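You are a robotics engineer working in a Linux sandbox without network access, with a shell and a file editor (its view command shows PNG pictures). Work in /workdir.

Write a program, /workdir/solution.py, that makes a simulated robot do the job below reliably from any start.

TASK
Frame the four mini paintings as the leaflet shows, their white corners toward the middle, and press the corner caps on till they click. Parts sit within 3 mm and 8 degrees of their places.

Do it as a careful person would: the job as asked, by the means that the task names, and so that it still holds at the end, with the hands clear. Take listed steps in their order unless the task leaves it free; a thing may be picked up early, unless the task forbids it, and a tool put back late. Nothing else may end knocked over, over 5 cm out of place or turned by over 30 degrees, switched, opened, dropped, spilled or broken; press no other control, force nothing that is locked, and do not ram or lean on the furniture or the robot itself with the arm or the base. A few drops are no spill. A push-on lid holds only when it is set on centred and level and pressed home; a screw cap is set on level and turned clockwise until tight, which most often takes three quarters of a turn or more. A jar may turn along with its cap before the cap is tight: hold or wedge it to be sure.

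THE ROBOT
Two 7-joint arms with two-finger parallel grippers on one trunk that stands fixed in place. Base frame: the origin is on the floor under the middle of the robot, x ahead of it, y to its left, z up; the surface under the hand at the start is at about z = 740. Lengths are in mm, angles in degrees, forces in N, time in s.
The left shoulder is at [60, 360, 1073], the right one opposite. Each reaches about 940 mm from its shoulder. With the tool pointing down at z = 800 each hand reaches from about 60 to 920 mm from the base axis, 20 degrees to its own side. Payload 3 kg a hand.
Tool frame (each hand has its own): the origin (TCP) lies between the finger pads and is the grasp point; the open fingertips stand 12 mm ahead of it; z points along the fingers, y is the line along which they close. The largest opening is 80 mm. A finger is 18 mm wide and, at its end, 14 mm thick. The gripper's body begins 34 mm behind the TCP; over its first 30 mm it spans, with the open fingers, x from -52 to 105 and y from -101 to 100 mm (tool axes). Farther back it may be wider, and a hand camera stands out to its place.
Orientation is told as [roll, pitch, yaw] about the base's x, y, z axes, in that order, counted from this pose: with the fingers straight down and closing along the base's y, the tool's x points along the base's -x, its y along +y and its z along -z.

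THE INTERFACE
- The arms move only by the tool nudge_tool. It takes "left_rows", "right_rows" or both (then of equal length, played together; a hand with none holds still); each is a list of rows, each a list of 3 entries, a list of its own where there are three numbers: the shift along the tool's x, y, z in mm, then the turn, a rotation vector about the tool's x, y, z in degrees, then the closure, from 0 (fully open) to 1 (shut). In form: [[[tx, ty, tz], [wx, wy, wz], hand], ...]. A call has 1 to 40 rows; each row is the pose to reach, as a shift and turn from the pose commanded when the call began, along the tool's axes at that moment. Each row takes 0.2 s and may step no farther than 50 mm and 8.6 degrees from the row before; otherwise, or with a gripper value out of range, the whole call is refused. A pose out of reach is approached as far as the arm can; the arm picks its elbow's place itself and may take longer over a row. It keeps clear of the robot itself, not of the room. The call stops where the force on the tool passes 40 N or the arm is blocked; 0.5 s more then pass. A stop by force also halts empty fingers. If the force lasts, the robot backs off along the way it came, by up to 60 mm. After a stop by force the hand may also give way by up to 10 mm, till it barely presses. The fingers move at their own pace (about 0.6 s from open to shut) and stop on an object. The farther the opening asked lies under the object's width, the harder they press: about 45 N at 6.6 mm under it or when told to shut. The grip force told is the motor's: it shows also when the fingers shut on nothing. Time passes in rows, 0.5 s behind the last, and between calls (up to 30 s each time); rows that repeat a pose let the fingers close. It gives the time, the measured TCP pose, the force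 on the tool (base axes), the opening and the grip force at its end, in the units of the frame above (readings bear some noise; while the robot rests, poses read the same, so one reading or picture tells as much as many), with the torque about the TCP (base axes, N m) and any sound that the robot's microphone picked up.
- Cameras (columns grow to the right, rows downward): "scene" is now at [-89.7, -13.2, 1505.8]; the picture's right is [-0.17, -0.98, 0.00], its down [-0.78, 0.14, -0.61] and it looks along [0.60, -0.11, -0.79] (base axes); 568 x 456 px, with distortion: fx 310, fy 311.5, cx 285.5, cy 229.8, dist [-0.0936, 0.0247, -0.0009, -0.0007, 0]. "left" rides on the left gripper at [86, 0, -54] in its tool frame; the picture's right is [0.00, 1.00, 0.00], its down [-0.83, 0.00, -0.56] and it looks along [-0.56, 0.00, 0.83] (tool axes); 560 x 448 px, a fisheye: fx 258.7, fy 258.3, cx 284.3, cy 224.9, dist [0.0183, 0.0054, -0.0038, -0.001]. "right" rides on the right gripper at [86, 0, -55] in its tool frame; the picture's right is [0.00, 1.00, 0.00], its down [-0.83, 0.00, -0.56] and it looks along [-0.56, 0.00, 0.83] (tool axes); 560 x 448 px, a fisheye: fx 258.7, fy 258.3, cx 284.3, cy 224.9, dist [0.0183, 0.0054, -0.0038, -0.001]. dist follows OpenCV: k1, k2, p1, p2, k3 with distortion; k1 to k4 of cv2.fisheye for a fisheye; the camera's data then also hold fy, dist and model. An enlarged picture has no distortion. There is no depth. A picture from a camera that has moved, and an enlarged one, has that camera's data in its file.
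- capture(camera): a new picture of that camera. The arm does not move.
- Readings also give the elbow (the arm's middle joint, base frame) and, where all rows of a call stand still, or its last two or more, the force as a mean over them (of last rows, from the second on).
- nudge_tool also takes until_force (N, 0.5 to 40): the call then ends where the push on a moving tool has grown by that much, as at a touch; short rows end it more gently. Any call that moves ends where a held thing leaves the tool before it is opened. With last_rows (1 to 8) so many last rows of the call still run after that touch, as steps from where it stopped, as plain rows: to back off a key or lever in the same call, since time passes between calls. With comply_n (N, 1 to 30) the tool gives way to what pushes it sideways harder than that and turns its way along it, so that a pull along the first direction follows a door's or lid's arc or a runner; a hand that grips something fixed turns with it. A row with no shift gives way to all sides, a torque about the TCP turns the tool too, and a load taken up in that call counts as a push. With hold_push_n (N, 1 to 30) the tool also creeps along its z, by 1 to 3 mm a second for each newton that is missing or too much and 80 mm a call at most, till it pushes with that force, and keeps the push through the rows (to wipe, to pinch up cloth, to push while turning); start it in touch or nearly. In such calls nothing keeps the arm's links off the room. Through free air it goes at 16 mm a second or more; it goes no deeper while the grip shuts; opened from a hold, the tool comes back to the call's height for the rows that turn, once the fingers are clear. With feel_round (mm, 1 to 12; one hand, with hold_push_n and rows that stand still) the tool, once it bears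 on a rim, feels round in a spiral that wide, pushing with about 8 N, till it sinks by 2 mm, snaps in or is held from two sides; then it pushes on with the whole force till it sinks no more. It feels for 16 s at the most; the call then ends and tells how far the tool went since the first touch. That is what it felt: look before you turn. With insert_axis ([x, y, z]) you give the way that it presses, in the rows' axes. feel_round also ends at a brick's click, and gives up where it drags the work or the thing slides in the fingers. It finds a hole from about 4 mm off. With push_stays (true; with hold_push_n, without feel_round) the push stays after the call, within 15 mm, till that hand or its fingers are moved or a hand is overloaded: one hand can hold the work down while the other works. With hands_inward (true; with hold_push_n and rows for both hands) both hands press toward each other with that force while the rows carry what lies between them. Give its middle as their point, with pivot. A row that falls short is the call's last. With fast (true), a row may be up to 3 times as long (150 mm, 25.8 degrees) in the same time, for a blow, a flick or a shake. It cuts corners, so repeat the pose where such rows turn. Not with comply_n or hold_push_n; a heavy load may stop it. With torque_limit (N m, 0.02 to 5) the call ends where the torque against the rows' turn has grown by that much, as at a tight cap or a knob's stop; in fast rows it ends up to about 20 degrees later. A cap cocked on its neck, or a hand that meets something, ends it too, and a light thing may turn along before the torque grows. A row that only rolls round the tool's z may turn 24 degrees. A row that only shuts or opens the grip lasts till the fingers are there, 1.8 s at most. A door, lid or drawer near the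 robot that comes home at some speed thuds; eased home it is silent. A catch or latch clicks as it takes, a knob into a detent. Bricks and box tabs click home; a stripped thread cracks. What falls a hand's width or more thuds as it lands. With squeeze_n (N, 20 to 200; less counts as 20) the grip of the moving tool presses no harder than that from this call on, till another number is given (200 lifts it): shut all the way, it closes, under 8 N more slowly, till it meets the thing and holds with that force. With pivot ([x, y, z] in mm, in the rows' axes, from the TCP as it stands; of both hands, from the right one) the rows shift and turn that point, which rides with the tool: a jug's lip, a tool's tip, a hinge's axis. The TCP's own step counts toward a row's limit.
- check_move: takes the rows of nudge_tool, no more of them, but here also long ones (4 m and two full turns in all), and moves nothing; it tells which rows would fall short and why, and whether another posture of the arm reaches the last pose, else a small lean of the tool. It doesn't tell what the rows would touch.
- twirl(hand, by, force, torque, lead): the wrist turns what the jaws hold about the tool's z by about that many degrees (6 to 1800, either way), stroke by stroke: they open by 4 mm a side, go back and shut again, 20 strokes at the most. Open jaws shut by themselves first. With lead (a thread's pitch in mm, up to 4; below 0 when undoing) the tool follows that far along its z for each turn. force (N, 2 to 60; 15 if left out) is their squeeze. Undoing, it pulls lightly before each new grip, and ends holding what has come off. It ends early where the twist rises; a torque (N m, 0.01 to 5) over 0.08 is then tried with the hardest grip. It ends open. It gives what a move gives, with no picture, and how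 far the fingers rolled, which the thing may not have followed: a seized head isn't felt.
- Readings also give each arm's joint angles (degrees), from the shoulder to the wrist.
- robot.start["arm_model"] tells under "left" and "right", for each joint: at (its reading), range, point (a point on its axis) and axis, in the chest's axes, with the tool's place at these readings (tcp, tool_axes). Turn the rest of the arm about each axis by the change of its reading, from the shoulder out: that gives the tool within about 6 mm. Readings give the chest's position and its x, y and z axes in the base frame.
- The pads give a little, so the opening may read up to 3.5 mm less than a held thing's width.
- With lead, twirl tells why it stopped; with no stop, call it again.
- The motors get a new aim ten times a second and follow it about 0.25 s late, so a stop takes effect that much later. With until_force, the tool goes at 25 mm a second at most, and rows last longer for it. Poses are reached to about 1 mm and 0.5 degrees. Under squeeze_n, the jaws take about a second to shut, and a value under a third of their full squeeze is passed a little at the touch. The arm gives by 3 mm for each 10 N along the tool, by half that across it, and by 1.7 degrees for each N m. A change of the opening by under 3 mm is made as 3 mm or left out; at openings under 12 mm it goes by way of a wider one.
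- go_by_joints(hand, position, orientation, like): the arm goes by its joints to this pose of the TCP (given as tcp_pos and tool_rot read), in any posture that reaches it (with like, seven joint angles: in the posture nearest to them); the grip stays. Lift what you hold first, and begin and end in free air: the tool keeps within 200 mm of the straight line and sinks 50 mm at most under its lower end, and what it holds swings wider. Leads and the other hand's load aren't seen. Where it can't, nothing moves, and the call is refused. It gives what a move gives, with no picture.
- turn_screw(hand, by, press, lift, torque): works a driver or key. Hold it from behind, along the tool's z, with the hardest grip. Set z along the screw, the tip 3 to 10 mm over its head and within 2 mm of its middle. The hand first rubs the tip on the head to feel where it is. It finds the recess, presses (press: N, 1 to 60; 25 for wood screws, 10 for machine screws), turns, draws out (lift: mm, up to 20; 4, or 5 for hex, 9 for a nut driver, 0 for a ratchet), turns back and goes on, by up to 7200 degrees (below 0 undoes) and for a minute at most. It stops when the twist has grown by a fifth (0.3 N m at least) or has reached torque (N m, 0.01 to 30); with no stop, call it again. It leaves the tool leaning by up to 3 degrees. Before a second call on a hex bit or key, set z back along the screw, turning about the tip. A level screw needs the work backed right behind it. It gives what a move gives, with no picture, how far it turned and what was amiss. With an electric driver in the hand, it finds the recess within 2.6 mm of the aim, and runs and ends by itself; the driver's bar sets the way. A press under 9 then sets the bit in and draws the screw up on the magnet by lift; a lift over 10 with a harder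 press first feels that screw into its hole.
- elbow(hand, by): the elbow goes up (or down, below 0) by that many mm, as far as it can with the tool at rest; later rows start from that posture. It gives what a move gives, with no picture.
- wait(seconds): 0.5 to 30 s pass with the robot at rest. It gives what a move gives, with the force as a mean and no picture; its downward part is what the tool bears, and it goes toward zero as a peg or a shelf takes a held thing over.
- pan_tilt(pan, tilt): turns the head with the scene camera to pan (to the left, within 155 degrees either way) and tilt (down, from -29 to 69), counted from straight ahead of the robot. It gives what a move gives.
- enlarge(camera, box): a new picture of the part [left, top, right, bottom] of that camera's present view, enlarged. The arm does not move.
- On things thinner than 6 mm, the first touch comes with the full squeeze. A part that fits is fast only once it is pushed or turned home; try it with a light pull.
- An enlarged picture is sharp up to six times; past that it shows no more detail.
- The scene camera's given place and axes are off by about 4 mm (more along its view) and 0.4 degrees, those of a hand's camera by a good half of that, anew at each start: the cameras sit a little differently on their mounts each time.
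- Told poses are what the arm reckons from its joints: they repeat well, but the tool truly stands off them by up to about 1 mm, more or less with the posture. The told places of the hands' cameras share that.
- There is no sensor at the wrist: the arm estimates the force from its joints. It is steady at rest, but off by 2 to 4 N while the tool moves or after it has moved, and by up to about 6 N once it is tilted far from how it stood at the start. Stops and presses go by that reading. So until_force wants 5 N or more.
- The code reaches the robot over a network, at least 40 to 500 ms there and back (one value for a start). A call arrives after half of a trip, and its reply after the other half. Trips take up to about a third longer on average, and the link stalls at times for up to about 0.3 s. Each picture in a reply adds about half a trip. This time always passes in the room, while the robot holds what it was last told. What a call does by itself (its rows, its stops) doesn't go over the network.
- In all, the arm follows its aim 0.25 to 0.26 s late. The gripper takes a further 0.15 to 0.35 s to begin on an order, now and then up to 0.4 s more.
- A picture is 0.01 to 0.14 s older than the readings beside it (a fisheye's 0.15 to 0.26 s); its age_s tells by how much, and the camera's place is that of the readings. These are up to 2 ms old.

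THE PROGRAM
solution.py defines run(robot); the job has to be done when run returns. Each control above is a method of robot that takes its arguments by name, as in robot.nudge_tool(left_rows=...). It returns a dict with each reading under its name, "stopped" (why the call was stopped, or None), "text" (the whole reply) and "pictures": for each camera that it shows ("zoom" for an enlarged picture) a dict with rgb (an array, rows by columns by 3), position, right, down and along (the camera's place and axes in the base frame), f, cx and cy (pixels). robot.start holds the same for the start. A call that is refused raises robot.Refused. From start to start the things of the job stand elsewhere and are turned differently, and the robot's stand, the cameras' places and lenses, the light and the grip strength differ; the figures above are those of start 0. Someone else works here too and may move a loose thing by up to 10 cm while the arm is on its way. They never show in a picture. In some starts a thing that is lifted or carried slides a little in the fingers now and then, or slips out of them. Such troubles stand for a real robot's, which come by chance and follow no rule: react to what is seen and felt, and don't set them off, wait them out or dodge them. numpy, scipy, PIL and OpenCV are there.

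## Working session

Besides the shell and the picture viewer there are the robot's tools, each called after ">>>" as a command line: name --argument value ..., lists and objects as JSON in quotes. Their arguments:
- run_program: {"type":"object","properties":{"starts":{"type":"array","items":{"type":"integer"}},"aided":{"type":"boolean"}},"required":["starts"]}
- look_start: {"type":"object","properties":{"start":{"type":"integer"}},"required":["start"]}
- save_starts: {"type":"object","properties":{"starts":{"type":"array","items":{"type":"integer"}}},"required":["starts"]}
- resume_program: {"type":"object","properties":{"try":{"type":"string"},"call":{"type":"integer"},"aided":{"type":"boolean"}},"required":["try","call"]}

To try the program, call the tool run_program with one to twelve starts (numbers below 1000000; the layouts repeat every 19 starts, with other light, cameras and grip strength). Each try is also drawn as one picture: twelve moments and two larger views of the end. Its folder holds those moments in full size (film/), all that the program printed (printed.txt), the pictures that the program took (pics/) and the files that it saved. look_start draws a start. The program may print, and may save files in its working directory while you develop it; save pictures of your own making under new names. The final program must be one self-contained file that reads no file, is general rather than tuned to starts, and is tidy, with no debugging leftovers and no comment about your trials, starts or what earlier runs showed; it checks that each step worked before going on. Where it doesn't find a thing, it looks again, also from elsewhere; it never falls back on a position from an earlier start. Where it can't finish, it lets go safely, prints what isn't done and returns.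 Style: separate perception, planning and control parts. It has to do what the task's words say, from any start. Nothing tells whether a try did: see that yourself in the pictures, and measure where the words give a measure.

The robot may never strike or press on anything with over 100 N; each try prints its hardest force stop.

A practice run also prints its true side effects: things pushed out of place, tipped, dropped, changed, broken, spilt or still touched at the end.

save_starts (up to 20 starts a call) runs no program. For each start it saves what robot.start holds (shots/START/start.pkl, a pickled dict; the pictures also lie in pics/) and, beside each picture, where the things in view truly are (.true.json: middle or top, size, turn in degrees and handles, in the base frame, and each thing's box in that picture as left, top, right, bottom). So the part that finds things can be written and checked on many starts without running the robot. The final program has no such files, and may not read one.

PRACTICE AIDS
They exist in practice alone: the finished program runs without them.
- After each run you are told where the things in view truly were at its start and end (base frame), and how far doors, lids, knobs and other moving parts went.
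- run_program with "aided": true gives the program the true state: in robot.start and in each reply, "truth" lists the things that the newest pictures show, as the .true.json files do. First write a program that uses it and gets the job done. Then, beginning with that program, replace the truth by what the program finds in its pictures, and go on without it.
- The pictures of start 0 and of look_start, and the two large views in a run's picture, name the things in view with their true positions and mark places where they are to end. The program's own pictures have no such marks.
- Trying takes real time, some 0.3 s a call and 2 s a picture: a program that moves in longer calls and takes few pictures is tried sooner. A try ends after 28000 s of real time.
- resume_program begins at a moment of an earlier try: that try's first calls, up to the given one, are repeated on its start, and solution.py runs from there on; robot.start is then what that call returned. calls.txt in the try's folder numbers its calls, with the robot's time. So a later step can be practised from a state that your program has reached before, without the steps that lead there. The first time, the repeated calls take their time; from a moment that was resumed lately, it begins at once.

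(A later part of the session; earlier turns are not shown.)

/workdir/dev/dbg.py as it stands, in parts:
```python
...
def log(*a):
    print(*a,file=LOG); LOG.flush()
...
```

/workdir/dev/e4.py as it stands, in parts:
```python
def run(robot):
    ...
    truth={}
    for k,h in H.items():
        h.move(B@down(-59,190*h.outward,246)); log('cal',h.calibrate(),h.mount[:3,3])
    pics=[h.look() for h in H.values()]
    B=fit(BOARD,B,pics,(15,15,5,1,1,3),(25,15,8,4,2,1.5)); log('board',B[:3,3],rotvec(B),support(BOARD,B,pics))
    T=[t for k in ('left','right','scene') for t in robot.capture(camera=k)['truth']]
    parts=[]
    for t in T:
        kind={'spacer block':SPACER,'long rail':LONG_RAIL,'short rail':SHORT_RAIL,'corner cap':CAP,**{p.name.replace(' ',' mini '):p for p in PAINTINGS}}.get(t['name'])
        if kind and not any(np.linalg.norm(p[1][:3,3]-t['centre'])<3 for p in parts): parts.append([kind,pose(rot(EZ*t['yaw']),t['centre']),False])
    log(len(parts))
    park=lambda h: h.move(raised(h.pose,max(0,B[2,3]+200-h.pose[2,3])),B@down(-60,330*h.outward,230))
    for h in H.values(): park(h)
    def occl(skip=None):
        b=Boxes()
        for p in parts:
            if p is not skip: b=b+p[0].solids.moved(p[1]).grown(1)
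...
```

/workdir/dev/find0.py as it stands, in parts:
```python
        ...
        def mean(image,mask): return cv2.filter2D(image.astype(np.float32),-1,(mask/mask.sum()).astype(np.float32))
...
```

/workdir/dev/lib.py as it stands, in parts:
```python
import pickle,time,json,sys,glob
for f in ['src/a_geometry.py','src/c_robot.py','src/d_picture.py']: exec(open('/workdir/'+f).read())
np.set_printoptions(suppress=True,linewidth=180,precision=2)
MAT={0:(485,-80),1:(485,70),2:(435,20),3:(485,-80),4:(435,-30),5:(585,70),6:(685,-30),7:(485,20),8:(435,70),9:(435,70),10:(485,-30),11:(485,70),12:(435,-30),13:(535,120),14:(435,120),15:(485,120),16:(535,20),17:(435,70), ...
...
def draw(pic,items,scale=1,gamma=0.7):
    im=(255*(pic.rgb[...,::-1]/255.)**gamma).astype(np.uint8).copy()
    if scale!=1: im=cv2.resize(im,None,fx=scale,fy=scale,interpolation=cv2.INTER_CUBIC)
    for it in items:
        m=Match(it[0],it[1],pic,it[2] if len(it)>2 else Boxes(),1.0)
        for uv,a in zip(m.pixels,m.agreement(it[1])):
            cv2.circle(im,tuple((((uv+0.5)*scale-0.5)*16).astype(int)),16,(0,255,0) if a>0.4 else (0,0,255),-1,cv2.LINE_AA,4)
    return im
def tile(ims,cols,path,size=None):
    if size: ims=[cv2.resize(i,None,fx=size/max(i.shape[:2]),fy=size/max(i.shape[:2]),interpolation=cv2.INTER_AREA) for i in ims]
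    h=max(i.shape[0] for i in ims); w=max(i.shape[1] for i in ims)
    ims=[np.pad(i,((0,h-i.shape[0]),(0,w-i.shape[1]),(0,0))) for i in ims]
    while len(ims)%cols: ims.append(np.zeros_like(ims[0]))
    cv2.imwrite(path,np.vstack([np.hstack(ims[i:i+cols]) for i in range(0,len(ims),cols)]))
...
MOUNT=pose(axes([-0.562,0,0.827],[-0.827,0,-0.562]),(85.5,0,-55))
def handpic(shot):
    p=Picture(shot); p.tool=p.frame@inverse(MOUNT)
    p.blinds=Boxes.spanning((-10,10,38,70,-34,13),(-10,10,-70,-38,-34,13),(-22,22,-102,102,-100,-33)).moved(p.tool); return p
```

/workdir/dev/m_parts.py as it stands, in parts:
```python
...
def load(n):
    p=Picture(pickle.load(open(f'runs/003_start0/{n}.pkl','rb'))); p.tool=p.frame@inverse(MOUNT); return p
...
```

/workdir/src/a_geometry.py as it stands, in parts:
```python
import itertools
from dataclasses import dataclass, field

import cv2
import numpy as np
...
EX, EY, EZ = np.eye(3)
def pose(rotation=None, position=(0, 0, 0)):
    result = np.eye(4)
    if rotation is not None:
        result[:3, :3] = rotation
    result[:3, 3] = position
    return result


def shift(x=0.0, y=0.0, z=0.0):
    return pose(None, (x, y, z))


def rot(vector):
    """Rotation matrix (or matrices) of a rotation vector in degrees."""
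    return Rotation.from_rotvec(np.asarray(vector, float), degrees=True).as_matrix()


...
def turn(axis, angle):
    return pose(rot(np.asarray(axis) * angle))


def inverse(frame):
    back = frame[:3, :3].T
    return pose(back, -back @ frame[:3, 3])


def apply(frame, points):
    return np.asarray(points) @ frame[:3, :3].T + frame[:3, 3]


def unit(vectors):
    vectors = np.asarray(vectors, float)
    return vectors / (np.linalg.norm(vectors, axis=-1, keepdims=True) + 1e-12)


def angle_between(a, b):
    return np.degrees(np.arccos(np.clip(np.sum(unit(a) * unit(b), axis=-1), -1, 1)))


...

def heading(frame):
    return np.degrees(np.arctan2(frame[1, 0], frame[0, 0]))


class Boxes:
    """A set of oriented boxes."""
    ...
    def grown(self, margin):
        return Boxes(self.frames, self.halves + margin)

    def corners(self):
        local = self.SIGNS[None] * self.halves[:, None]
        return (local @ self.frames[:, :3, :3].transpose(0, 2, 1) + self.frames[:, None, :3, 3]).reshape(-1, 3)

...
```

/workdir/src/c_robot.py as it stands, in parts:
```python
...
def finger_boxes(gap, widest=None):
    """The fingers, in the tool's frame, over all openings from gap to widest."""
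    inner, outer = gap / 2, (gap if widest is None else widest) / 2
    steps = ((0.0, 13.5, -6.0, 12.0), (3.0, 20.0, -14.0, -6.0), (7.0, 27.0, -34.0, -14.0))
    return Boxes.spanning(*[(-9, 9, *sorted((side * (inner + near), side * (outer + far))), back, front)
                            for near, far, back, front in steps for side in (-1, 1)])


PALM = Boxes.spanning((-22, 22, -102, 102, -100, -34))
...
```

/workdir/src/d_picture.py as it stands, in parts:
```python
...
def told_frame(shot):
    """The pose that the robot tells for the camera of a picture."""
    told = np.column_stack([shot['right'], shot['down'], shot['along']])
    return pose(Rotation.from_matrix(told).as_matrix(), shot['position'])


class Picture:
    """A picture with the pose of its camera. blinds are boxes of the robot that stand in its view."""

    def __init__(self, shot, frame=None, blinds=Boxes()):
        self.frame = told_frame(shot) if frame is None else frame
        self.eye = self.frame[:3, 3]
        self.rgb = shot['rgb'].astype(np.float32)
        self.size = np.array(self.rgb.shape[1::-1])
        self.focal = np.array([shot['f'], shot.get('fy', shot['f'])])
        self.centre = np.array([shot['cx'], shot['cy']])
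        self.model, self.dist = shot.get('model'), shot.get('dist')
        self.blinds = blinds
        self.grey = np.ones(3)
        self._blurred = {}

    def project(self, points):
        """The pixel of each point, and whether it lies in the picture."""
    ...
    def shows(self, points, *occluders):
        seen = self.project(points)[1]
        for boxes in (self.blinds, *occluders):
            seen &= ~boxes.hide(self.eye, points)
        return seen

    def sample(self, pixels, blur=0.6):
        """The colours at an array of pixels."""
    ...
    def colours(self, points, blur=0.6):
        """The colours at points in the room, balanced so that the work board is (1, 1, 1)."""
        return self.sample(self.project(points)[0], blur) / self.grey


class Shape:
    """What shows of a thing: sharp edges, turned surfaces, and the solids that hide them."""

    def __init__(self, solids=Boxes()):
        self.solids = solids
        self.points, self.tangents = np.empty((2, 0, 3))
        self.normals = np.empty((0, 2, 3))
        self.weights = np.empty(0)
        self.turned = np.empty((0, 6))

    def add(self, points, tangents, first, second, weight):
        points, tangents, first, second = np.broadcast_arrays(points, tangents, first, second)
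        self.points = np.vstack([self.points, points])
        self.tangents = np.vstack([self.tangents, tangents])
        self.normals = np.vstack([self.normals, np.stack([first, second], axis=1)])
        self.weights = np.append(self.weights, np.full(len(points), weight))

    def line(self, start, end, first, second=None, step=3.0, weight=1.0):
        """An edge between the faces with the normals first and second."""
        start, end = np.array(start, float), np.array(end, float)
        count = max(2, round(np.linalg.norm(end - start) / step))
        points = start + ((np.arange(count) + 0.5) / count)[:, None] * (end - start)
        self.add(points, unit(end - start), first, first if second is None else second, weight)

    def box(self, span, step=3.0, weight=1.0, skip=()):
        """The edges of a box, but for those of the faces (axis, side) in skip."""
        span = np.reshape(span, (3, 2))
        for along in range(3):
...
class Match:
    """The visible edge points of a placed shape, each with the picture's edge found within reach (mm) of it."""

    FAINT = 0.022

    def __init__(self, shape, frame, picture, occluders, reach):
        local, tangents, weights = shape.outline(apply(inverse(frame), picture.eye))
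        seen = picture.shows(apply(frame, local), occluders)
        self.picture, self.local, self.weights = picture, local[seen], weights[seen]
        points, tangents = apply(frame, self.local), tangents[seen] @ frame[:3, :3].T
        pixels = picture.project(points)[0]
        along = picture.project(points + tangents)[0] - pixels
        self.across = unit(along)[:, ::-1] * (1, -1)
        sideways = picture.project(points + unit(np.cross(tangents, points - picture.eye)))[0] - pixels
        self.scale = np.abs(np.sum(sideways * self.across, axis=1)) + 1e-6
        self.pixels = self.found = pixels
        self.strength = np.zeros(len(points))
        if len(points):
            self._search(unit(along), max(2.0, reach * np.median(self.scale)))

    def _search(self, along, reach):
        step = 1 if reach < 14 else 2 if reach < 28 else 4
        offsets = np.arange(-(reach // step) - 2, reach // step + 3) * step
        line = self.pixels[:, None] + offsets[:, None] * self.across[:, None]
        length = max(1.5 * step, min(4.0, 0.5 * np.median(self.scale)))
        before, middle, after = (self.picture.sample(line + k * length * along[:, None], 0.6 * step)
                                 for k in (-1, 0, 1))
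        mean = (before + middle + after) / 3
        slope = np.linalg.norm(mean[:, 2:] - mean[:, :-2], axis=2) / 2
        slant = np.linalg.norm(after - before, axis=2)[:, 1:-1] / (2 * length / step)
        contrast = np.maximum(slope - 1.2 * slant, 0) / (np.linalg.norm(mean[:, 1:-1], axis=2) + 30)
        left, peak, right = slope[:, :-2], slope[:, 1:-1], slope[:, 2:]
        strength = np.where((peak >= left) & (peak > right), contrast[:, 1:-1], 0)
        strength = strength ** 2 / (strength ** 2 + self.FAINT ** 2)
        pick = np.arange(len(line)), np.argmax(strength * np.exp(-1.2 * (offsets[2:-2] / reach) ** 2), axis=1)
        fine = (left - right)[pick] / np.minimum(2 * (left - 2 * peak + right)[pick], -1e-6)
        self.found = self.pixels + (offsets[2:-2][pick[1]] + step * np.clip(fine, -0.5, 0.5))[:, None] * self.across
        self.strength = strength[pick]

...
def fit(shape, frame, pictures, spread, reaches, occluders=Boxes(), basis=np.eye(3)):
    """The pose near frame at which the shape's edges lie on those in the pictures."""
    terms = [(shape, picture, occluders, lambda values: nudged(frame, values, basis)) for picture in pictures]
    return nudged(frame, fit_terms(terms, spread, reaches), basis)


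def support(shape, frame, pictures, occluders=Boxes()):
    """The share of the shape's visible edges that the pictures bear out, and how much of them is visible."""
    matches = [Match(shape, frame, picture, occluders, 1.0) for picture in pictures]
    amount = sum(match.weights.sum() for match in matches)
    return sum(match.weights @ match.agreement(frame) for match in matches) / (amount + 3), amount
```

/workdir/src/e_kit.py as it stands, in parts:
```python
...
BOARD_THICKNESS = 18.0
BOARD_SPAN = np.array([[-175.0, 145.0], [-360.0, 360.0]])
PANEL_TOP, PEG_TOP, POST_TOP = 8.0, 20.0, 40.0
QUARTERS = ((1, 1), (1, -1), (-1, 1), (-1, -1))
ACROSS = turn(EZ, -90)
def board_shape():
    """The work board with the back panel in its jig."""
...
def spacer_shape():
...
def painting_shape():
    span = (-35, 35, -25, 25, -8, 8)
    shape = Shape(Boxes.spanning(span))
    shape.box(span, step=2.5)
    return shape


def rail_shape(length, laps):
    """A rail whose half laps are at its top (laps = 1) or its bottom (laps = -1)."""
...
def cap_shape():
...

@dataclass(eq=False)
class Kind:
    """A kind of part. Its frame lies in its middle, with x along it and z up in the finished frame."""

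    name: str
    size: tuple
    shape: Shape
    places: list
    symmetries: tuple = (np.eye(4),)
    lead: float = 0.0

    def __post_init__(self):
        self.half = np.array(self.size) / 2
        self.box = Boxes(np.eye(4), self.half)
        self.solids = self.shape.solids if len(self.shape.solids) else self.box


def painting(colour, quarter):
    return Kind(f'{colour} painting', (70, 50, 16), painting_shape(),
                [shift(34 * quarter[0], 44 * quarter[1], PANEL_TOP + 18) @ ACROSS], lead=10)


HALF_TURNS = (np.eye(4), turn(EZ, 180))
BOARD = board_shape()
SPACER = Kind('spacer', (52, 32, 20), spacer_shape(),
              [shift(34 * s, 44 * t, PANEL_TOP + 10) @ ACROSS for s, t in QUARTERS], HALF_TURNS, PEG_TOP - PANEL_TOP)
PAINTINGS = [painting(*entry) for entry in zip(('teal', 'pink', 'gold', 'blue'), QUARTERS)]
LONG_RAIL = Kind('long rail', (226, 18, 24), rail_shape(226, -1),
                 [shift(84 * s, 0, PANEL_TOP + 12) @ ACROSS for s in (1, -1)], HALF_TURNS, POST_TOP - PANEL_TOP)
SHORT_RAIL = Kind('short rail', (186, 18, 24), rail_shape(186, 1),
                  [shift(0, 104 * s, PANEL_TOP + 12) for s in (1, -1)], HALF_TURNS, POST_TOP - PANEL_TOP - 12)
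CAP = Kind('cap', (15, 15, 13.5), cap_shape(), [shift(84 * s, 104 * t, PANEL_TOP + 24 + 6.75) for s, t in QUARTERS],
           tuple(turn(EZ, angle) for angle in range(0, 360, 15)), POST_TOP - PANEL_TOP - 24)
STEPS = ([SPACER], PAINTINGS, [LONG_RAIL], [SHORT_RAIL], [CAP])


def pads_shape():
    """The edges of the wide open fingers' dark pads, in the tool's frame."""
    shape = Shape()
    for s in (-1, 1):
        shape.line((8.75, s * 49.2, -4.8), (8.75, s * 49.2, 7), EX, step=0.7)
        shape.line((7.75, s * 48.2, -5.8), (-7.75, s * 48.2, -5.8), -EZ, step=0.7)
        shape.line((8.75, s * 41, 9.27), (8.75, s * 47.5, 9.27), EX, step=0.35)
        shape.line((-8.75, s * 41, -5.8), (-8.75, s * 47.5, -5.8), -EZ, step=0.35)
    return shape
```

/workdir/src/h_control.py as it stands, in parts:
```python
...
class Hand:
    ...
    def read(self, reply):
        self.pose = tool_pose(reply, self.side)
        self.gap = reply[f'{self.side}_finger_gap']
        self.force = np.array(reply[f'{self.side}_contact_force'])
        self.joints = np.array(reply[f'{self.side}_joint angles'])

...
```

```bash
cd /workdir
sed -i 's/PANEL_TOP, PEG_TOP, POST_TOP = 8.0, 20.0, 40.0/PANEL_TOP, PEG_TOP, POST_TOP = 9.0, 21.0, 41.0/' src/e_kit.py
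cat > dev/m_col.py <<'EOF'
exec(open('/workdir/dev/lib.py').read()); exec(open('/workdir/src/e_kit.py').read())
import collections
S=collections.defaultdict(list)
rng=np.random.default_rng(0)
for s in range(19):
    d=pickle.load(open(f'data/survey{s}.pkl','rb')); B=shift(MAT[s][0]+15,MAT[s][1],758)
    for k in ('v1_left','v1_right','v2_left','v2_right'):
        p=handpic(d[k]); 
        g=apply(B,np.column_stack([rng.uniform(-170,140,1500),rng.uniform(-355,355,1500),np.zeros(1500)])); g=g[p.shows(g)&(np.abs(g[:,1]-B[1,3])>130)]
        p.grey=np.median(p.colours(g),0); S['grey'].append(p.grey[None])
        def add(name,pts):
            pts=pts[p.shows(pts)&(np.linalg.norm(pts-p.eye,axis=1)<420)]
            if len(pts): S[name].append(p.colours(pts))
        add('mat',g[:100])
        add('table',apply(B,np.column_stack([rng.uniform(-170,140,50),rng.choice([-1,1],50)*rng.uniform(440,500,50),np.full(50,-18)])))
        add('panel',apply(B,np.column_stack([rng.uniform(50,70,20),rng.uniform(-90,90,20),np.full(20,9)])))
        add('jig',apply(B,np.column_stack([rng.uniform(-70,70,20),rng.choice([-118,118],20),np.full(20,7)])))
        for t in d[k]['read']['truth']:
            if 'leaflet' in t['name']: continue
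            T=pose(rot(EZ*t['yaw']),t['centre']); h=np.array(t['size'])/2; n=t['name']
            if t['tilt']>5:
                if 'cap' in n: add('cap other',apply(T,rng.uniform(-3,3,(10,3))+(0,0,3)))
                continue
            top=lambda u,m: np.column_stack([rng.uniform(-1,1,m)*u[0],rng.uniform(-1,1,m)*u[1],np.full(m,h[2])])
            if 'rail' in n:
                add('rail',apply(T,top((70,5),20)))
                for sg in(-1,1):
                    if unit(apply(inverse(T),p.eye))[1]*sg>0.4: add('rail side',apply(T,np.column_stack([rng.uniform(-70,70,10),np.full(10,9*sg),rng.uniform(-6,6,10)])))
            elif 'spacer' in n:
                add('spacer',apply(T,top((6,11),20))); add('hole',apply(T,[(14,0,10),(-14,0,10)]))
                for sg in(-1,1):
                    if unit(apply(inverse(T),p.eye))[1]*sg>0.4: add('spacer side',apply(T,np.column_stack([rng.uniform(-20,20,10),np.full(10,16*sg),rng.uniform(-5,5,10)])))
            elif 'cap' in n: add('cap',apply(T,top((4,4),10)-(0,0,2)))
            else:
                add(n,apply(T,top((15,20),30)))
                for q in QUARTERS: add(f'corner{q}',apply(T,top((2,2),4)+(29*q[0],19*q[1],0))) if 0 else add(f'{n[:4]} corner{q}',apply(T,top((2,2),4)+(29*q[0],19*q[1],0)))
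                for sg in(-1,1):
                    if unit(apply(inverse(T),p.eye))[1]*sg>0.4: add(n[:4]+' side',apply(T,np.column_stack([rng.uniform(-20,20,10),np.full(10,25*sg),rng.uniform(-3,3,10)])))
for n in sorted(S):
    c=np.log(np.vstack(S[n])+0.03); f=np.column_stack([c[:,0]-c[:,1],c[:,1]-c[:,2],c.mean(1)])
    print(f'{n:24s}',len(f),*[np.percentile(f[:,i],[3,20,50,80,97]).round(2) for i in range(3)])
EOF
python3 dev/m_col.py
```

```text
blue corner(-1, -1)      144 [-0.37 -0.32 -0.21 -0.1  -0.05] [-0.85 -0.8  -0.65 -0.32 -0.22] [-0.58 -0.35 -0.2   0.05  0.3 ]
blue corner(-1, 1)       144 [-0.06 -0.03 -0.    0.01  0.03] [-0.03  0.01  0.03  0.05  0.07] [0.35 0.46 0.56 0.71 0.81]
blue corner(1, -1)       144 [-0.29 -0.2  -0.16 -0.14 -0.1 ] [-0.7  -0.5  -0.36 -0.3  -0.26] [-0.35 -0.1   0.13  0.23  0.33]
blue corner(1, 1)        144 [-0.36 -0.3  -0.21 -0.17  0.01] [-0.8  -0.75 -0.64 -0.55 -0.25] [-0.6  -0.46 -0.35 -0.23 -0.01]
blue mini painting       1080 [-0.37 -0.32 -0.22 -0.13 -0.06] [-0.85 -0.8  -0.68 -0.44 -0.24] [-0.61 -0.46 -0.33 -0.2   0.11]
blue side                180 [-0.55 -0.5  -0.4  -0.29 -0.14] [-1.01 -0.94 -0.87 -0.71 -0.42] [-1.38 -1.23 -1.06 -0.85 -0.39]
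cap                      1050 [0.06 0.15 0.22 0.27 0.31] [0.2  0.59 0.93 1.28 1.56] [-0.72 -0.49 -0.15  0.3   0.74]
cap other                255 [0.03 0.14 0.22 0.31 0.55] [0.26 0.6  0.88 1.37 1.9 ] [-1.52 -0.68 -0.12  0.42  0.92]
fram corner(-1, -1)      4 [-0.02 -0.01 -0.    0.    0.01] [-0.03 -0.03 -0.02 -0.01 -0.01] [-0.85 -0.84 -0.83 -0.82 -0.81]
fram corner(-1, 1)       4 [-0.01 -0.01 -0.01 -0.01 -0.  ] [-0.01 -0.01 -0.01 -0.01 -0.01] [-0.74 -0.74 -0.74 -0.74 -0.73]
fram corner(1, -1)       4 [-0.01  0.01  0.03  0.03  0.04] [-0.04 -0.04 -0.03 -0.02 -0.  ] [-1.01 -1.01 -1.   -1.   -1.  ]
fram corner(1, 1)        4 [-0.04 -0.03 -0.01 -0.01  0.  ] [-0.02 -0.02 -0.02 -0.01 -0.01] [-0.95 -0.94 -0.92 -0.9  -0.9 ]
fram side                10 [-0.02 -0.02 -0.01  0.01  0.03] [-0.02 -0.02 -0.01  0.01  0.02] [-0.95 -0.93 -0.89 -0.87 -0.83]
frame back panel         30 [-0.02 -0.    0.01  0.02  0.06] [-0.03 -0.02 -0.01  0.02  0.07] [-0.96 -0.9  -0.82 -0.73 -0.71]
gold corner(-1, -1)      152 [0.08 0.21 0.24 0.26 0.28] [0.46 0.8  1.03 1.24 1.49] [-0.31 -0.2  -0.09  0.1   0.46]
gold corner(-1, 1)       152 [0.13 0.19 0.23 0.25 0.28] [0.36 0.85 0.99 1.13 1.36] [-0.19 -0.01  0.13  0.22  0.35]
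gold corner(1, -1)       152 [0.13 0.19 0.24 0.26 0.27] [0.31 0.9  1.1  1.21 1.43] [-0.14 -0.02  0.1   0.18  0.24]
gold corner(1, 1)        152 [-0.06 -0.02  0.    0.02  0.08] [-0.04 -0.02  0.01  0.04  0.24] [0.34 0.64 0.74 0.8  0.92]
gold mini painting       1139 [0.13 0.2  0.24 0.26 0.28] [0.33 0.98 1.11 1.23 1.41] [-0.29 -0.07  0.11  0.2   0.46]
gold side                180 [-0.02  0.16  0.21  0.24  0.26] [0.05 0.4  0.62 0.84 0.96] [-1.13 -0.55 -0.43 -0.3  -0.11]
grey                     76 [-0.03  0.01  0.04  0.08  0.13] [-0.03  0.02  0.05  0.08  0.13] [4.08 4.16 4.24 4.36 4.57]
hole                     257 [0.1  0.16 0.21 0.28 0.45] [0.22 0.3  0.39 0.6  0.93] [-1.75 -0.88 -0.27  0.18  0.42]
jig                      726 [0.14 0.18 0.22 0.25 0.29] [0.16 0.24 0.31 0.37 0.43] [-0.46 -0.16  0.01  0.15  0.31]
mat                      3967 [-0.3  -0.06 -0.04  0.14  0.32] [-0.64 -0.07 -0.03  0.09  0.52] [-0.83 -0.23  0.07  0.28  0.51]
panel                    772 [-0.07 -0.03 -0.01  0.01  0.04] [-0.11 -0.07 -0.04 -0.02  0.01] [-1.01 -0.9  -0.79 -0.67 -0.54]
pink corner(-1, -1)      152 [-0.06 -0.03  0.    0.03  0.07] [-0.06 -0.04 -0.01  0.01  0.04] [0.5  0.67 0.76 0.83 0.94]
pink corner(-1, 1)       149 [0.71 1.08 1.28 1.51 1.66] [-1.2  -1.07 -0.83 -0.72 -0.34] [-0.26 -0.12 -0.03  0.07  0.21]
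pink corner(1, -1)       152 [0.72 1.01 1.2  1.31 1.49] [-1.06 -0.92 -0.81 -0.65 -0.29] [-0.07  0.01  0.11  0.19  0.28]
pink corner(1, 1)        148 [0.42 0.49 0.57 0.82 1.24] [-0.85 -0.55 -0.38 -0.35 -0.31] [-0.11  0.15  0.46  0.55  0.61]
pink mini painting       1139 [0.06 1.14 1.29 1.52 1.65] [-1.21 -1.09 -0.85 -0.72 -0.04] [-0.42 -0.22 -0.06  0.09  0.72]
pink side                180 [0.3  0.77 1.18 1.31 1.49] [-1.01 -0.87 -0.74 -0.49 -0.23] [-0.98 -0.82 -0.71 -0.37 -0.15]
rail                     2381 [0.17 0.22 0.26 0.29 0.33] [0.21 0.29 0.35 0.43 0.51] [-0.34 -0.23  0.14  0.28  0.42]
rail side                95 [0.21 0.26 0.29 0.32 0.36] [0.26 0.34 0.44 0.5  0.57] [-1.54 -1.22 -0.97 -0.47 -0.22]
spacer                   2569 [0.09 0.14 0.17 0.19 0.22] [0.21 0.27 0.32 0.37 0.42] [0.   0.14 0.3  0.41 0.58]
spacer side              521 [0.07 0.14 0.17 0.21 0.26] [0.12 0.28 0.35 0.42 0.52] [-1.01 -0.82 -0.52 -0.12  0.23]
table                    131 [0.05 0.11 0.15 0.17 0.2 ] [0.14 0.19 0.25 0.32 0.35] [0.08 0.17 0.54 0.67 0.77]
teal corner(-1, -1)      136 [-1.23 -1.12 -0.72 -0.51 -0.15] [-0.01  0.03  0.05  0.07  0.08] [-0.62 -0.47 -0.29 -0.1   0.15]
teal corner(-1, 1)       136 [-1.37 -1.23 -0.73 -0.58 -0.25] [-0.03  0.03  0.05  0.08  0.09] [-0.69 -0.57 -0.3  -0.09  0.12]
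teal corner(1, -1)       136 [-0.08 -0.02 -0.01  0.    0.03] [0.   0.02 0.03 0.05 0.07] [0.48 0.58 0.64 0.72 0.83]
teal corner(1, 1)        136 [-1.42 -1.25 -0.68 -0.48 -0.26] [-0.02  0.02  0.04  0.07  0.09] [-0.42 -0.31 -0.1   0.18  0.31]
teal mini painting       1020 [-1.43 -1.24 -0.69 -0.46 -0.04] [-0.    0.03  0.05  0.07  0.09] [-0.61 -0.41 -0.14  0.05  0.59]
teal side                130 [-1.46 -1.22 -1.07 -0.64 -0.26] [-0.01  0.01  0.03  0.06  0.09] [-1.21 -0.99 -0.8  -0.61  0.11]
```

```bash
cd /workdir; cat > dev/t.py <<'EOF'
exec(open('/workdir/dev/lib.py').read())
ims=[]
for s in range(19):
    d=pickle.load(open(f'data/survey{s}.pkl','rb'))
    for k in d:
        for t in d[k]['read'].get('truth',[]):
            if 'leaflet' in t['name']: L=t; break
        else: continue
        print(s,MAT[s],np.array(L['centre'][:2])-MAT[s],L['yaw'],L['size'],k)
        if len(ims)<6:
            T=pose(rot(EZ*(L['yaw']+90)),(*L['centre'][:2],740)); sh=Shape()
            a=[(-96.5,-210,0),(-96.5,210,0),(0,210,265),(0,-210,265)]
            n=unit([-265,0,96.5])
            for i in range(4): sh.line(a[i],a[(i+1)%4],n,step=8)
            ims+=[draw(handpic(d['v1_right']),[(sh,T)]),draw(handpic(d['v2_left']),[(sh,T)]),draw(Picture(d['scene']),[(sh,T)])]
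        break
tile(ims,3,'v/a.jpg')
EOF
python3 dev/t.py
```

```text
6 (685, -30) [312. 103.] -101.0 [420.0, 193.0, 265.0] leaf
18 (685, -30) [304. -95.] -86.0 [420.0, 193.0, 265.0] leaf
```

View /workdir/v/a.jpg

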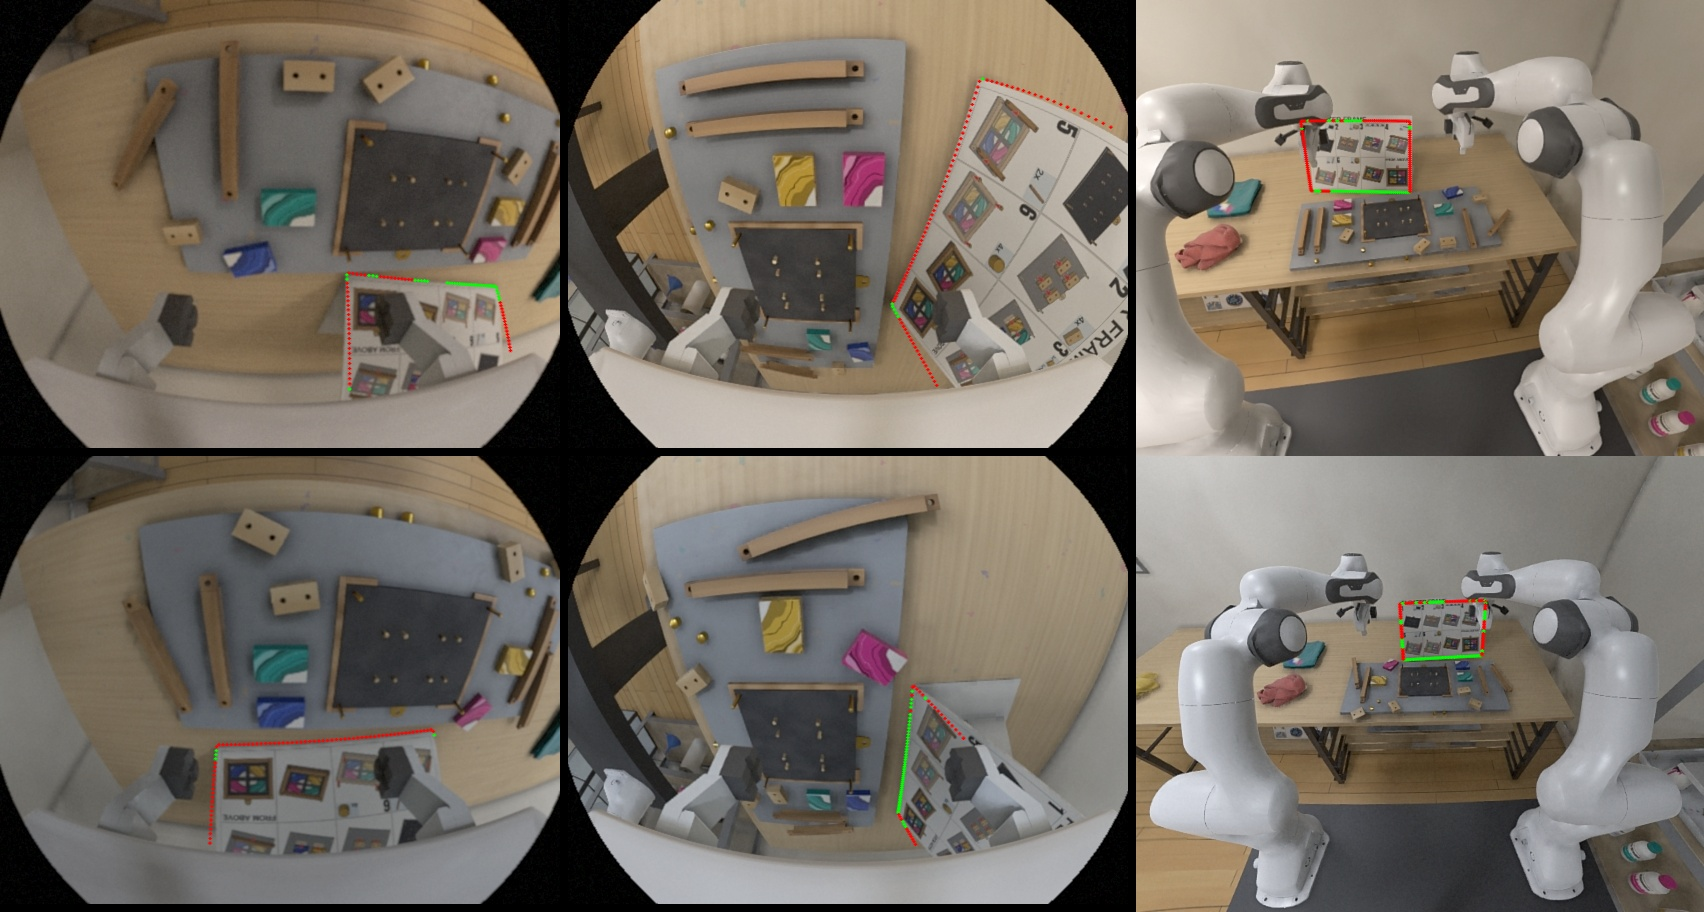

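```bash
cd /workdir; python3 - <<'EOF'
s=open('src/d_picture.py').read()
s=s.replace('''    def __init__(self, shot, frame=None, blinds=Boxes()):
        self.frame = told_frame(shot) if frame is None else frame''','''    FAINT = 0.022
    DIRECTIONS = 8

    def __init__(self, shot, frame=None, blinds=Boxes(), grey=(100.0, 100.0, 100.0)):
        self.frame = told_frame(shot) if frame is None else frame''')
s=s.replace('''        self.blinds = blinds
        self.grey = np.ones(3)
''','''        self.blinds, self.grey = blinds, np.array(grey)
''')
s=s.replace('''        return self.sample(self.project(points)[0], blur) / self.grey

''','''        return self.sample(self.project(points)[0], blur) / self.grey

    @classmethod
    def edge_strength(cls, slope, slant, colour):
        """From 0 to 1, how clear an edge is, given the change of colour per pixel across and along it."""
        contrast = np.maximum(slope - 1.2 * slant, 0) / (np.linalg.norm(colour, axis=-1) + 30)
        return contrast ** 2 / (contrast ** 2 + cls.FAINT ** 2)

    @cached_property
    def edge_maps(self):
        """For each direction and pixel, how clearly an edge runs that way nearby."""
        smooth = cv2.GaussianBlur(self.rgb, (0, 0), 0.7)
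        down, right = np.gradient(smooth, axis=(0, 1))
        maps = []
        for angle in np.arange(self.DIRECTIONS) * np.pi / self.DIRECTIONS:
            c, s = np.float32(np.cos(angle)), np.float32(np.sin(angle))
            slope, slant = np.linalg.norm(c * down - s * right, axis=2), np.linalg.norm(c * right + s * down, axis=2)
            strength = cv2.GaussianBlur(self.edge_strength(slope, slant, smooth), (0, 0), 0.8)
            maps.append(cv2.dilate(strength, np.ones((3, 3))))
        return np.array(maps)

    def edges(self, points, tangents):
        """How clearly an edge runs near each point along its tangent."""
        pixels = self.project(points)[0]
        along = self.project(points + tangents)[0] - pixels
        way = np.rint(np.arctan2(along[..., 1], along[..., 0]) / np.pi * self.DIRECTIONS).astype(int)
        cell = np.clip(np.rint(pixels).astype(int), 0, self.size - 1)
        return self.edge_maps[way % self.DIRECTIONS, cell[..., 1], cell[..., 0]]

''')
s=s.replace('''    FAINT = 0.022

    def __init__(self, shape, frame, picture, occluders, reach):''','''    def __init__(self, shape, frame, picture, occluders, reach):''')
s=s.replace('''        contrast = np.maximum(slope - 1.2 * slant, 0) / (np.linalg.norm(mean[:, 1:-1], axis=2) + 30)
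        left, peak, right = slope[:, :-2], slope[:, 1:-1], slope[:, 2:]
        strength = np.where((peak >= left) & (peak > right), contrast[:, 1:-1], 0)
        strength = strength ** 2 / (strength ** 2 + self.FAINT ** 2)
''','''        left, peak, right = slope[:, :-2], slope[:, 1:-1], slope[:, 2:]
        strength = Picture.edge_strength(slope, slant, mean[:, 1:-1])[:, 1:-1] * ((peak >= left) & (peak > right))
''')
open('src/d_picture.py','w').write(s)
s=open('src/a_geometry.py').read()
s=s.replace("from dataclasses import dataclass, field\n","from dataclasses import dataclass\nfrom functools import cached_property\n")
s=s.replace('''def shift(x=0.0''','''def poses(rotations, positions):
    """An array of poses, from rotations and positions that broadcast together."""
    count = np.broadcast_shapes(np.shape(rotations)[:-2], np.shape(positions)[:-1])
    result = np.tile(np.eye(4), (*count, 1, 1))
    result[..., :3, :3], result[..., :3, 3] = rotations, positions
    return result.reshape(-1, 4, 4)


def grid(*values):
    """All combinations of the values, one to a row."""
    return np.stack(np.meshgrid(*values, indexing='ij'), axis=-1).reshape(-1, len(values)).astype(float)


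def shift(x=0.0''')
s=s.replace('''    return np.asarray(points) @ frame[:3, :3].T + frame[:3, 3]
''','''    return np.asarray(points) @ frame[:3, :3].T + frame[:3, 3]


def apply_each(frames, points):
    """The points as each of the frames places them."""
    return points @ frames[:, :3, :3].transpose(0, 2, 1) + frames[:, None, :3, 3]
''')
s=s.replace('''def heading(frame):''','''def tilt(frame):
    return angle_between(frame[..., :3, 2], EZ)


def heading(frame):''')
open('src/a_geometry.py','w').write(s)

s=open('src/e_kit.py').read()
a=s.index('@dataclass(eq=False)'); b=s.index('def pads_shape')
s=s[:a]+'''@dataclass(eq=False)
class Kind:
    """A kind of part. Its frame lies in its middle, with x along it and z up in the finished frame."""

    name: str
    tint: str
    size: tuple
    shape: Shape
    places: list
    lead: float
    symmetries: tuple = (np.eye(4), turn(EZ, 180))
    white_corner: tuple = None

    def __post_init__(self):
        self.half = np.array(self.size) / 2
        self.box = Boxes(np.eye(4), self.half)
        self.solids = self.shape.solids if len(self.shape.solids) else self.box
        self.slender = self.size[0] > 100


def painting(colour, quarter):
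    place = shift(34 * quarter[0], 44 * quarter[1], PANEL_TOP + 16) @ ACROSS
    return Kind(f'{colour} painting', colour, (70, 50, 16), painting_shape(), [place], 12.0, (np.eye(4),),
                (29 * quarter[1], -19 * quarter[0], 8))


BOARD = board_shape()
SPACER = Kind('spacer', 'pale wood', (52, 32, 20), spacer_shape(),
              [shift(34 * s, 44 * t, PANEL_TOP + 10) @ ACROSS for s, t in QUARTERS], PEG_TOP - PANEL_TOP)
PAINTINGS = [painting(*entry) for entry in zip(('teal', 'pink', 'gold', 'blue'), QUARTERS)]
LONG_RAIL = Kind('long rail', 'dark wood', (226, 18, 24), rail_shape(226, -1),
                 [shift(84 * s, 0, PANEL_TOP + 12) @ ACROSS for s in (1, -1)], POST_TOP - PANEL_TOP)
SHORT_RAIL = Kind('short rail', 'dark wood', (186, 18, 24), rail_shape(186, 1),
                  [shift(0, 104 * s, PANEL_TOP + 12) for s in (1, -1)], POST_TOP - PANEL_TOP - 12)
CAP = Kind('cap', 'gold', (15, 15, 13.5), cap_shape(),
           [shift(84 * s, 104 * t, PANEL_TOP + 24 + 6.75) for s, t in QUARTERS], POST_TOP - PANEL_TOP - 24,
           tuple(turn(EZ, angle) for angle in range(0, 360, 15)))
STEPS = ([SPACER], PAINTINGS, [LONG_RAIL], [SHORT_RAIL], [CAP])
KINDS = [kind for step in STEPS for kind in step]


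@dataclass(eq=False)
class Part:
    kind: Kind
    frame: np.ndarray
    score: float = 0.0
    seated: bool = False

    @property
    def solids(self):
        return self.kind.solids.moved(self.frame)


def solids_of(parts):
    return sum((part.solids for part in parts), Boxes())


'''+s[b:]
open('src/e_kit.py','w').write(s)
EOF
cat > src/f_find.py <<'EOF'


# ======================================================================================
# Perception: finding the board, the leaflet and the parts
# ======================================================================================

TABLE_HEIGHT = 740.0
# Hue and its spread, and the least and most saturation, in log colour ratios against the work board.
TINTS = {'teal': (177, 22, 0.18, 9), 'pink': (-33, 22, 0.35, 9), 'blue': (-108, 26, 0.2, 9), 'gold': (77, 11, 0.52, 9),
         'dark wood': (53, 11, 0.3, 0.9), 'pale wood': (62, 11, 0.24, 0.7), 'neutral': (0, 999, -9, 0.17)}


def chroma(colours):
    logs = np.log(colours + 0.03)
    return logs[..., :2] - logs[..., 1:]


def likeness(colours, tint):
    """From 0 to 1, how much balanced colours look like the tint."""
    hue, spread, least, most = TINTS[tint]
    a, b = np.moveaxis(chroma(colours), -1, 0)
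    off = (np.degrees(np.arctan2(b, a)) - hue + 180) % 360 - 180
    within = np.minimum(np.hypot(a, b) - least, most - np.hypot(a, b))
    return np.exp(-0.5 * (off / spread) ** 4) * np.clip(0.5 + within / 0.12, 0, 1)


def board_grey(picture, board):
    """The colour of the bare work board in a picture."""
    points = apply(board, grid(np.arange(-165, 140, 8), [*range(-350, -130, 8), *range(134, 351, 8)], [0]))
    colours = picture.sample(picture.project(points[picture.shows(points)])[0])
    middle = np.zeros(2)
    for radius in (0.3, 0.15, 0.08, 0.08):
        plain = np.linalg.norm(chroma(colours) - middle, axis=1) < radius
        middle = np.median(chroma(colours[plain]), axis=0)
    return np.median(colours[plain], axis=0)


def find_board_roughly(picture):
    """The likeliest pose of the board in an overview, as a cool slab with a dark panel, and its score."""
    step = 5.0
    xs, ys = np.arange(150, 1000, step), np.arange(-750, 750, step)
    logs = np.log(picture.colours(grid(xs, ys, [TABLE_HEIGHT + 20])) + 0.04).reshape(len(xs), len(ys), 3)
    warmth, light = logs[..., 0] - logs[..., 2], logs.mean(2)
    offsets = np.arange(-430, 431, step)

    def mean(image, mask):
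        return cv2.filter2D(image.astype(np.float32), -1, (mask / mask.sum()).astype(np.float32))

    found = []
    for yaw in range(-60, 61, 4):
        x, y, _ = np.moveaxis((grid(offsets, offsets, [0]) @ rot(EZ * yaw)).reshape(len(offsets), -1, 3), -1, 0)
        off_panel = np.maximum(np.abs(x) - 94, np.abs(y) - 114)
        off_board = np.maximum(np.abs(x - BOARD_SPAN[0].mean()) - 160, np.abs(y) - 360)
        dark = mean(light, (off_panel > 11) & (off_panel < 41)) - mean(light, off_panel < -4)
        cool = mean(warmth, (off_board > 5) & (off_board < 30)) - mean(warmth, (off_board < 0) & (off_panel > 11))
        score = np.maximum(dark, 0) * np.maximum(cool, 0)
        i, j = np.unravel_index(np.argmax(score), score.shape)
        found.append((pose(rot(EZ * yaw), (xs[i], ys[j], TABLE_HEIGHT + BOARD_THICKNESS)), score[i, j]))
    return max(found, key=lambda entry: entry[1])


def over_views(pictures, points, rate, occluders=Boxes(), floor=0.3):
    """For each row of points, the mean of rate(picture, rows) over those that the pictures show, near ones counting most."""
    total, amount = np.zeros((2, len(points)))
    for picture in pictures:
        middles = points.mean(1)
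        distance = np.linalg.norm(middles - picture.eye, axis=1)
        rows = np.nonzero((distance < 520) & picture.shows(middles, occluders))[0]
        for chunk in np.array_split(rows, len(rows) // 8000 + 1) if len(rows) else ():
            values, weights = rate(picture, chunk)
            weights = weights * picture.project(points[chunk])[1] * (350 / distance[chunk, None]) ** 3
            total[chunk] += (values * weights).mean(1)
            amount[chunk] += weights.mean(1)
    return total / np.maximum(amount, floor)


def tint_score(pictures, points, tint, occluders=Boxes()):
    """For each row of points, how much of it the pictures show in the tint."""
    return over_views(pictures, points, lambda picture, rows: (likeness(picture.colours(points[rows]), tint), 1.0),
                      occluders)


def edge_score(pictures, shape, frames, occluders):
    """For each pose of the shape, roughly how much of its outline the pictures show."""
    pick = np.linspace(0, len(shape.points) - 1, 64).astype(int)
    points = apply_each(frames, shape.points[pick])

    def rate(picture, rows):
        rotations = frames[rows, :3, :3]
        way = unit(np.einsum('ni,nij->nj', picture.eye - frames[rows, :3, 3], rotations))
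        facing = np.einsum('pkj,nj->npk', shape.normals[pick], way).max(2) > 0.1
        return picture.edges(points[rows], shape.tangents[pick] @ rotations.transpose(0, 2, 1)), facing

    return over_views(pictures, points, rate, occluders, floor=0.2)


def find_leaflet(pictures, board):
    """The pose of the middle of the leaflet's lower edge, where its paper meets the table, or None."""
    along = np.linspace(-195, 195, 14)
    up = np.array([np.sin(np.radians(LEAFLET_LEAN)), 0, np.cos(np.radians(LEAFLET_LEAN))])
    paper = np.vstack([grid([0], along, [0]) + 6 * up, *[grid([0], [-204, 204], [0]) + h * up for h in (20, 35, 50)]])
    table = np.vstack([grid([-9], along, [0]), grid([-2, 6, 14], [-222, 222], [0])])
    spots, yaws = grid(np.arange(152, 420, 6), np.arange(-400, 401, 12), [-BOARD_THICKNESS]), np.arange(-30, 31, 3)
    frames = board @ poses(rot(yaws[:, None] * EZ)[:, None], spots)
    scores = (tint_score(pictures, apply_each(frames, paper), 'neutral')
              - tint_score(pictures, apply_each(frames, table), 'neutral'))
    return frames[np.argmax(scores)] if scores.max() > 0.45 else None


def off_board(spots):
    """How far spots in the board's frame lie outside each of its four edges."""
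    return np.stack([BOARD_SPAN[0, 0] - spots[..., 0], spots[..., 0] - BOARD_SPAN[0, 1],
                     BOARD_SPAN[1, 0] - spots[..., 1], spots[..., 1] - BOARD_SPAN[1, 1]], axis=-1)


def resting_poses(kind, spots, step):
    """The poses, in the board's frame, in which a part can rest over the spots: flat, or leaning on the board's edge."""
    yaws = rot(np.arange(0, 180, 3 if kind.slender else 7.5)[:, None] * EZ)
    sides = [np.eye(3), rot(90 * EX), rot(-90 * EX), rot(180 * EX)][:4 if kind.slender else 2]
    outside = off_board(spots)
    floor = np.where(outside.max(1) > 0, -BOARD_THICKNESS, 0.0)
    found = [poses((yaws @ side)[:, None], np.column_stack([spots[:, :2], floor + np.abs(side[2]) @ kind.half]))
             for side in sides]
    for edge, outward in enumerate((-EX, EX, -EY, EY)):
        near = spots[(outside.argmax(1) == edge) & (outside[:, edge] > -step)]
        overhang = off_board(near)[:, edge]
        reach = np.abs(outward @ yaws)[:, :2] @ kind.half[:2]
        slope = np.arange(BOARD_THICKNESS + 3, 2 * kind.half[0], 4.0)
        lean = np.arcsin(BOARD_THICKNESS / slope)
        needed = (slope - reach[:, None]) * np.cos(lean) + kind.half[2] * np.sin(lean)
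        i, j, k = np.nonzero((np.abs(overhang[:, None, None] - needed) < step / 2) & (slope < 2 * reach[:, None] + 4))
        if len(i):
            middles = near[i] + (needed[j, k] - overhang[i])[:, None] * outward
            middles[:, 2] = reach[j] * np.sin(lean[k]) + kind.half[2] * np.cos(lean[k]) - BOARD_THICKNESS
            found.append(poses(rot(np.degrees(lean[k])[:, None] * np.cross(EZ, outward)) @ yaws[j], middles))
    return np.concatenate(found)


def lies_flat(frame):
    return np.abs(frame[2, :3]).max() > np.cos(np.radians(2.5))


def refine(kind, frame, pictures, occluders, reaches=(4, 2.5, 1.5, 1)):
    """The part near frame that fits the pictures best."""
    spread = (4, 4, 0.7, 0.3, 0.3, 6) if lies_flat(frame) else (4, 4, 3, 5, 5, 6)
    frame = fit(kind.shape, frame, pictures, spread, reaches, occluders)
    return Part(kind, frame, support(kind.shape, frame, pictures, occluders)[0])


def inner_points(kind):
    return grid(np.linspace(-0.78, 0.78, 9 if kind.slender else 3), [0] if kind.slender else [-0.6, 0.6], [0]) * kind.half


def facing(pictures, point):
    """The few pictures that show a point from nearest."""
    shown = [picture for picture in pictures if picture.shows(point[None])[0]]
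    return sorted(shown, key=lambda picture: np.linalg.norm(picture.eye - point))[:3]


def search(kind, pictures, board, spots, occluders, tries):
    """Likely parts of a kind over the spots (in the board's frame), the best first."""
    spots = spots + EZ * np.where(off_board(spots).max(1) > 0, -3.0, 9.0)[:, None]
    spots = spots[tint_score(pictures, apply(board, spots)[:, None], kind.tint, occluders) > 0.45]
    frames = board @ resting_poses(kind, spots, SEARCH_STEP)
    colour = tint_score(pictures, apply_each(frames, inner_points(kind)), kind.tint, occluders)
    frames, colour = frames[colour > 0.5], colour[colour > 0.5]
    scores = colour * edge_score(pictures, kind.shape, frames, occluders)
    ends = apply_each(frames, kind.box.corners()[:4].mean(0) * [[1], [-1]])
    found = []
    while len(found) < tries and scores.max(initial=0) > 0.2:
        best = np.argmax(scores)
        part = refine(kind, frames[best], facing(pictures, frames[best, :3, 3]), occluders)
        part.rough = scores[best]
        part.score *= tint_score(pictures, apply(part.frame, inner_points(kind))[None], kind.tint, occluders)[0] ** 0.5
        found.append(part)
        moved = np.minimum(*[np.linalg.norm(ends - pair, axis=2).max(1) for pair in (ends[best], ends[best, ::-1])])
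        alike = np.abs(frames[:, :3, 2] @ frames[best, :3, 2]) > 0.9
        scores = scores * np.where(moved < 12, np.where(alike, 0.0, 0.97), np.where(moved < 1.2 * kind.half[0], 0.9, 1.0))
    return sorted(found, key=lambda part: -part.score)


SEARCH_STEP = 4.0
EOF
cat >> src/e_kit.py <<'EOF'
EOF
sed -i 's/^QUARTERS = /LEAFLET_LEAN = 20.0\nQUARTERS = /' src/e_kit.py
cat > dev/lib2.py <<'EOF'
exec(open('/workdir/dev/lib.py').read())
for f in ['src/e_kit.py','src/f_find.py']: exec(open('/workdir/'+f).read())
NAMES={'spacer block':SPACER,'long rail':LONG_RAIL,'short rail':SHORT_RAIL,'corner cap':CAP,**{p.name.replace(' ',' mini '):p for p in PAINTINGS}}
def survey(s,keys=('v1','v2')):
    d=pickle.load(open(f'/workdir/data/survey{s}.pkl','rb')); pics=[]; truth={}
    for side in ('left','right'):
        f=[Picture(d[f'f{i}_{side}']) for i in (0,1)]; tool=told_frame(d['v1_'+side])@inverse(MOUNT)
        seen=fit(pads_shape(),tool,f,(3,3,3,.02,.02,.02),(6,4,2,1,.5)); mount=inverse(seen)@tool@MOUNT
        for k in keys:
            tool=told_frame(d[f'{k}_{side}'])@inverse(MOUNT)
            pics.append(Picture(d[f'{k}_{side}'],tool@mount,(finger_boxes(80).grown(.5)+PALM).moved(tool)))
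    for k in d:
        for t in d[k]['read'].get('truth',[]):
            if t['name'] in NAMES: truth[(t['name'],*t['centre'])]=t
    B=fit(BOARD,shift(MAT[s][0]+15,MAT[s][1],758),pics,(10,10,1,.02,.02,2),(8,4,2,1.5))
    for p in pics: p.grey=board_grey(p,B)
    return pics,B,list(truth.values())
EOF
cat > dev/t_det.py <<'EOF'
exec(open('/workdir/dev/lib2.py').read())
for s in map(int,sys.argv[1:]):
    pics,B,truth=survey(s); t0=time.time()
    L=find_leaflet(pics,B); print('START',s,B[:3,3]-(MAT[s][0]+15,MAT[s][1],758),'leaf',None if L is None else (apply(inverse(B),L[:3,3])[:2],round(heading(L))),round(time.time()-t0,1))
    spots=grid(np.arange(-235,260,4.),np.arange(-520,521,4.),[0]); spots=spots[np.maximum(np.abs(spots[:,0])-104,np.abs(spots[:,1])-124)>0]
    occ=Boxes()
    for kind in [*PAINTINGS,LONG_RAIL,SHORT_RAIL,SPACER]:
        t0=time.time(); f=search(kind,pics,B,spots,occ,4+5*len(kind.places)); out=[]
        T=[t for t in truth if NAMES[t['name']] is kind]
        for p in f:
            t=min(T,key=lambda t:np.linalg.norm(p.frame[:3,3]-t['centre'])); e=np.linalg.norm(p.frame[:3,3]-t['centre'])
            if any(np.linalg.norm(p.frame[:3,3]-o[0].frame[:3,3])<15 for o in out): continue
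            out.append((p,e,t))
        print(f'  {kind.name:14s} {time.time()-t0:.1f}s',' | '.join(f"{p.score:.2f}/{p.rough:.2f} e{e:.0f}"+(f" t{tilt(p.frame):.0f}/{t['tilt']}" if t['tilt'] or tilt(p.frame)>3 else '') for p,e,t in out[:len(T)+2]))
EOF
python3 dev/t_det.py 10 0
```

```text
START 10 [-1.01 -1.22 -0.88] leaf (array([374.,  20.]), -12) 1.1
  teal painting  1.0s 0.47/0.64 e1 | 0.16/0.29 e16 t90/0
  pink painting  0.7s 0.47/0.47 e2 | 0.14/0.28 e22 t90/0 | 0.14/0.24 e30
  gold painting  0.7s 0.47/0.74 e2 | 0.21/0.33 e17 t90/0
  blue painting  0.6s 0.57/0.70 e1 | 0.25/0.32 e23 t90/0 | 0.17/0.24 e23Traceback (most recent call last):
  File "/workdir/dev/t_det.py", line 8, in <module>
    t0=time.time(); f=search(kind,pics,B,spots,occ,4+5*len(kind.places)); out=[]
                      ~~~~~~^^^^^^^^^^^^^^^^^^^^^^^^^^^^^^^^^^^^^^^^^^^^
  File "<string>", line 167, in search
  File "<string>", line 86, in edge_score
  File "<string>", line 65, in apply_each
numpy._core._exceptions._ArrayMemoryError: Unable to allocate 4.60 GiB for an array with shape (3216046, 64, 3) and data type float64
```

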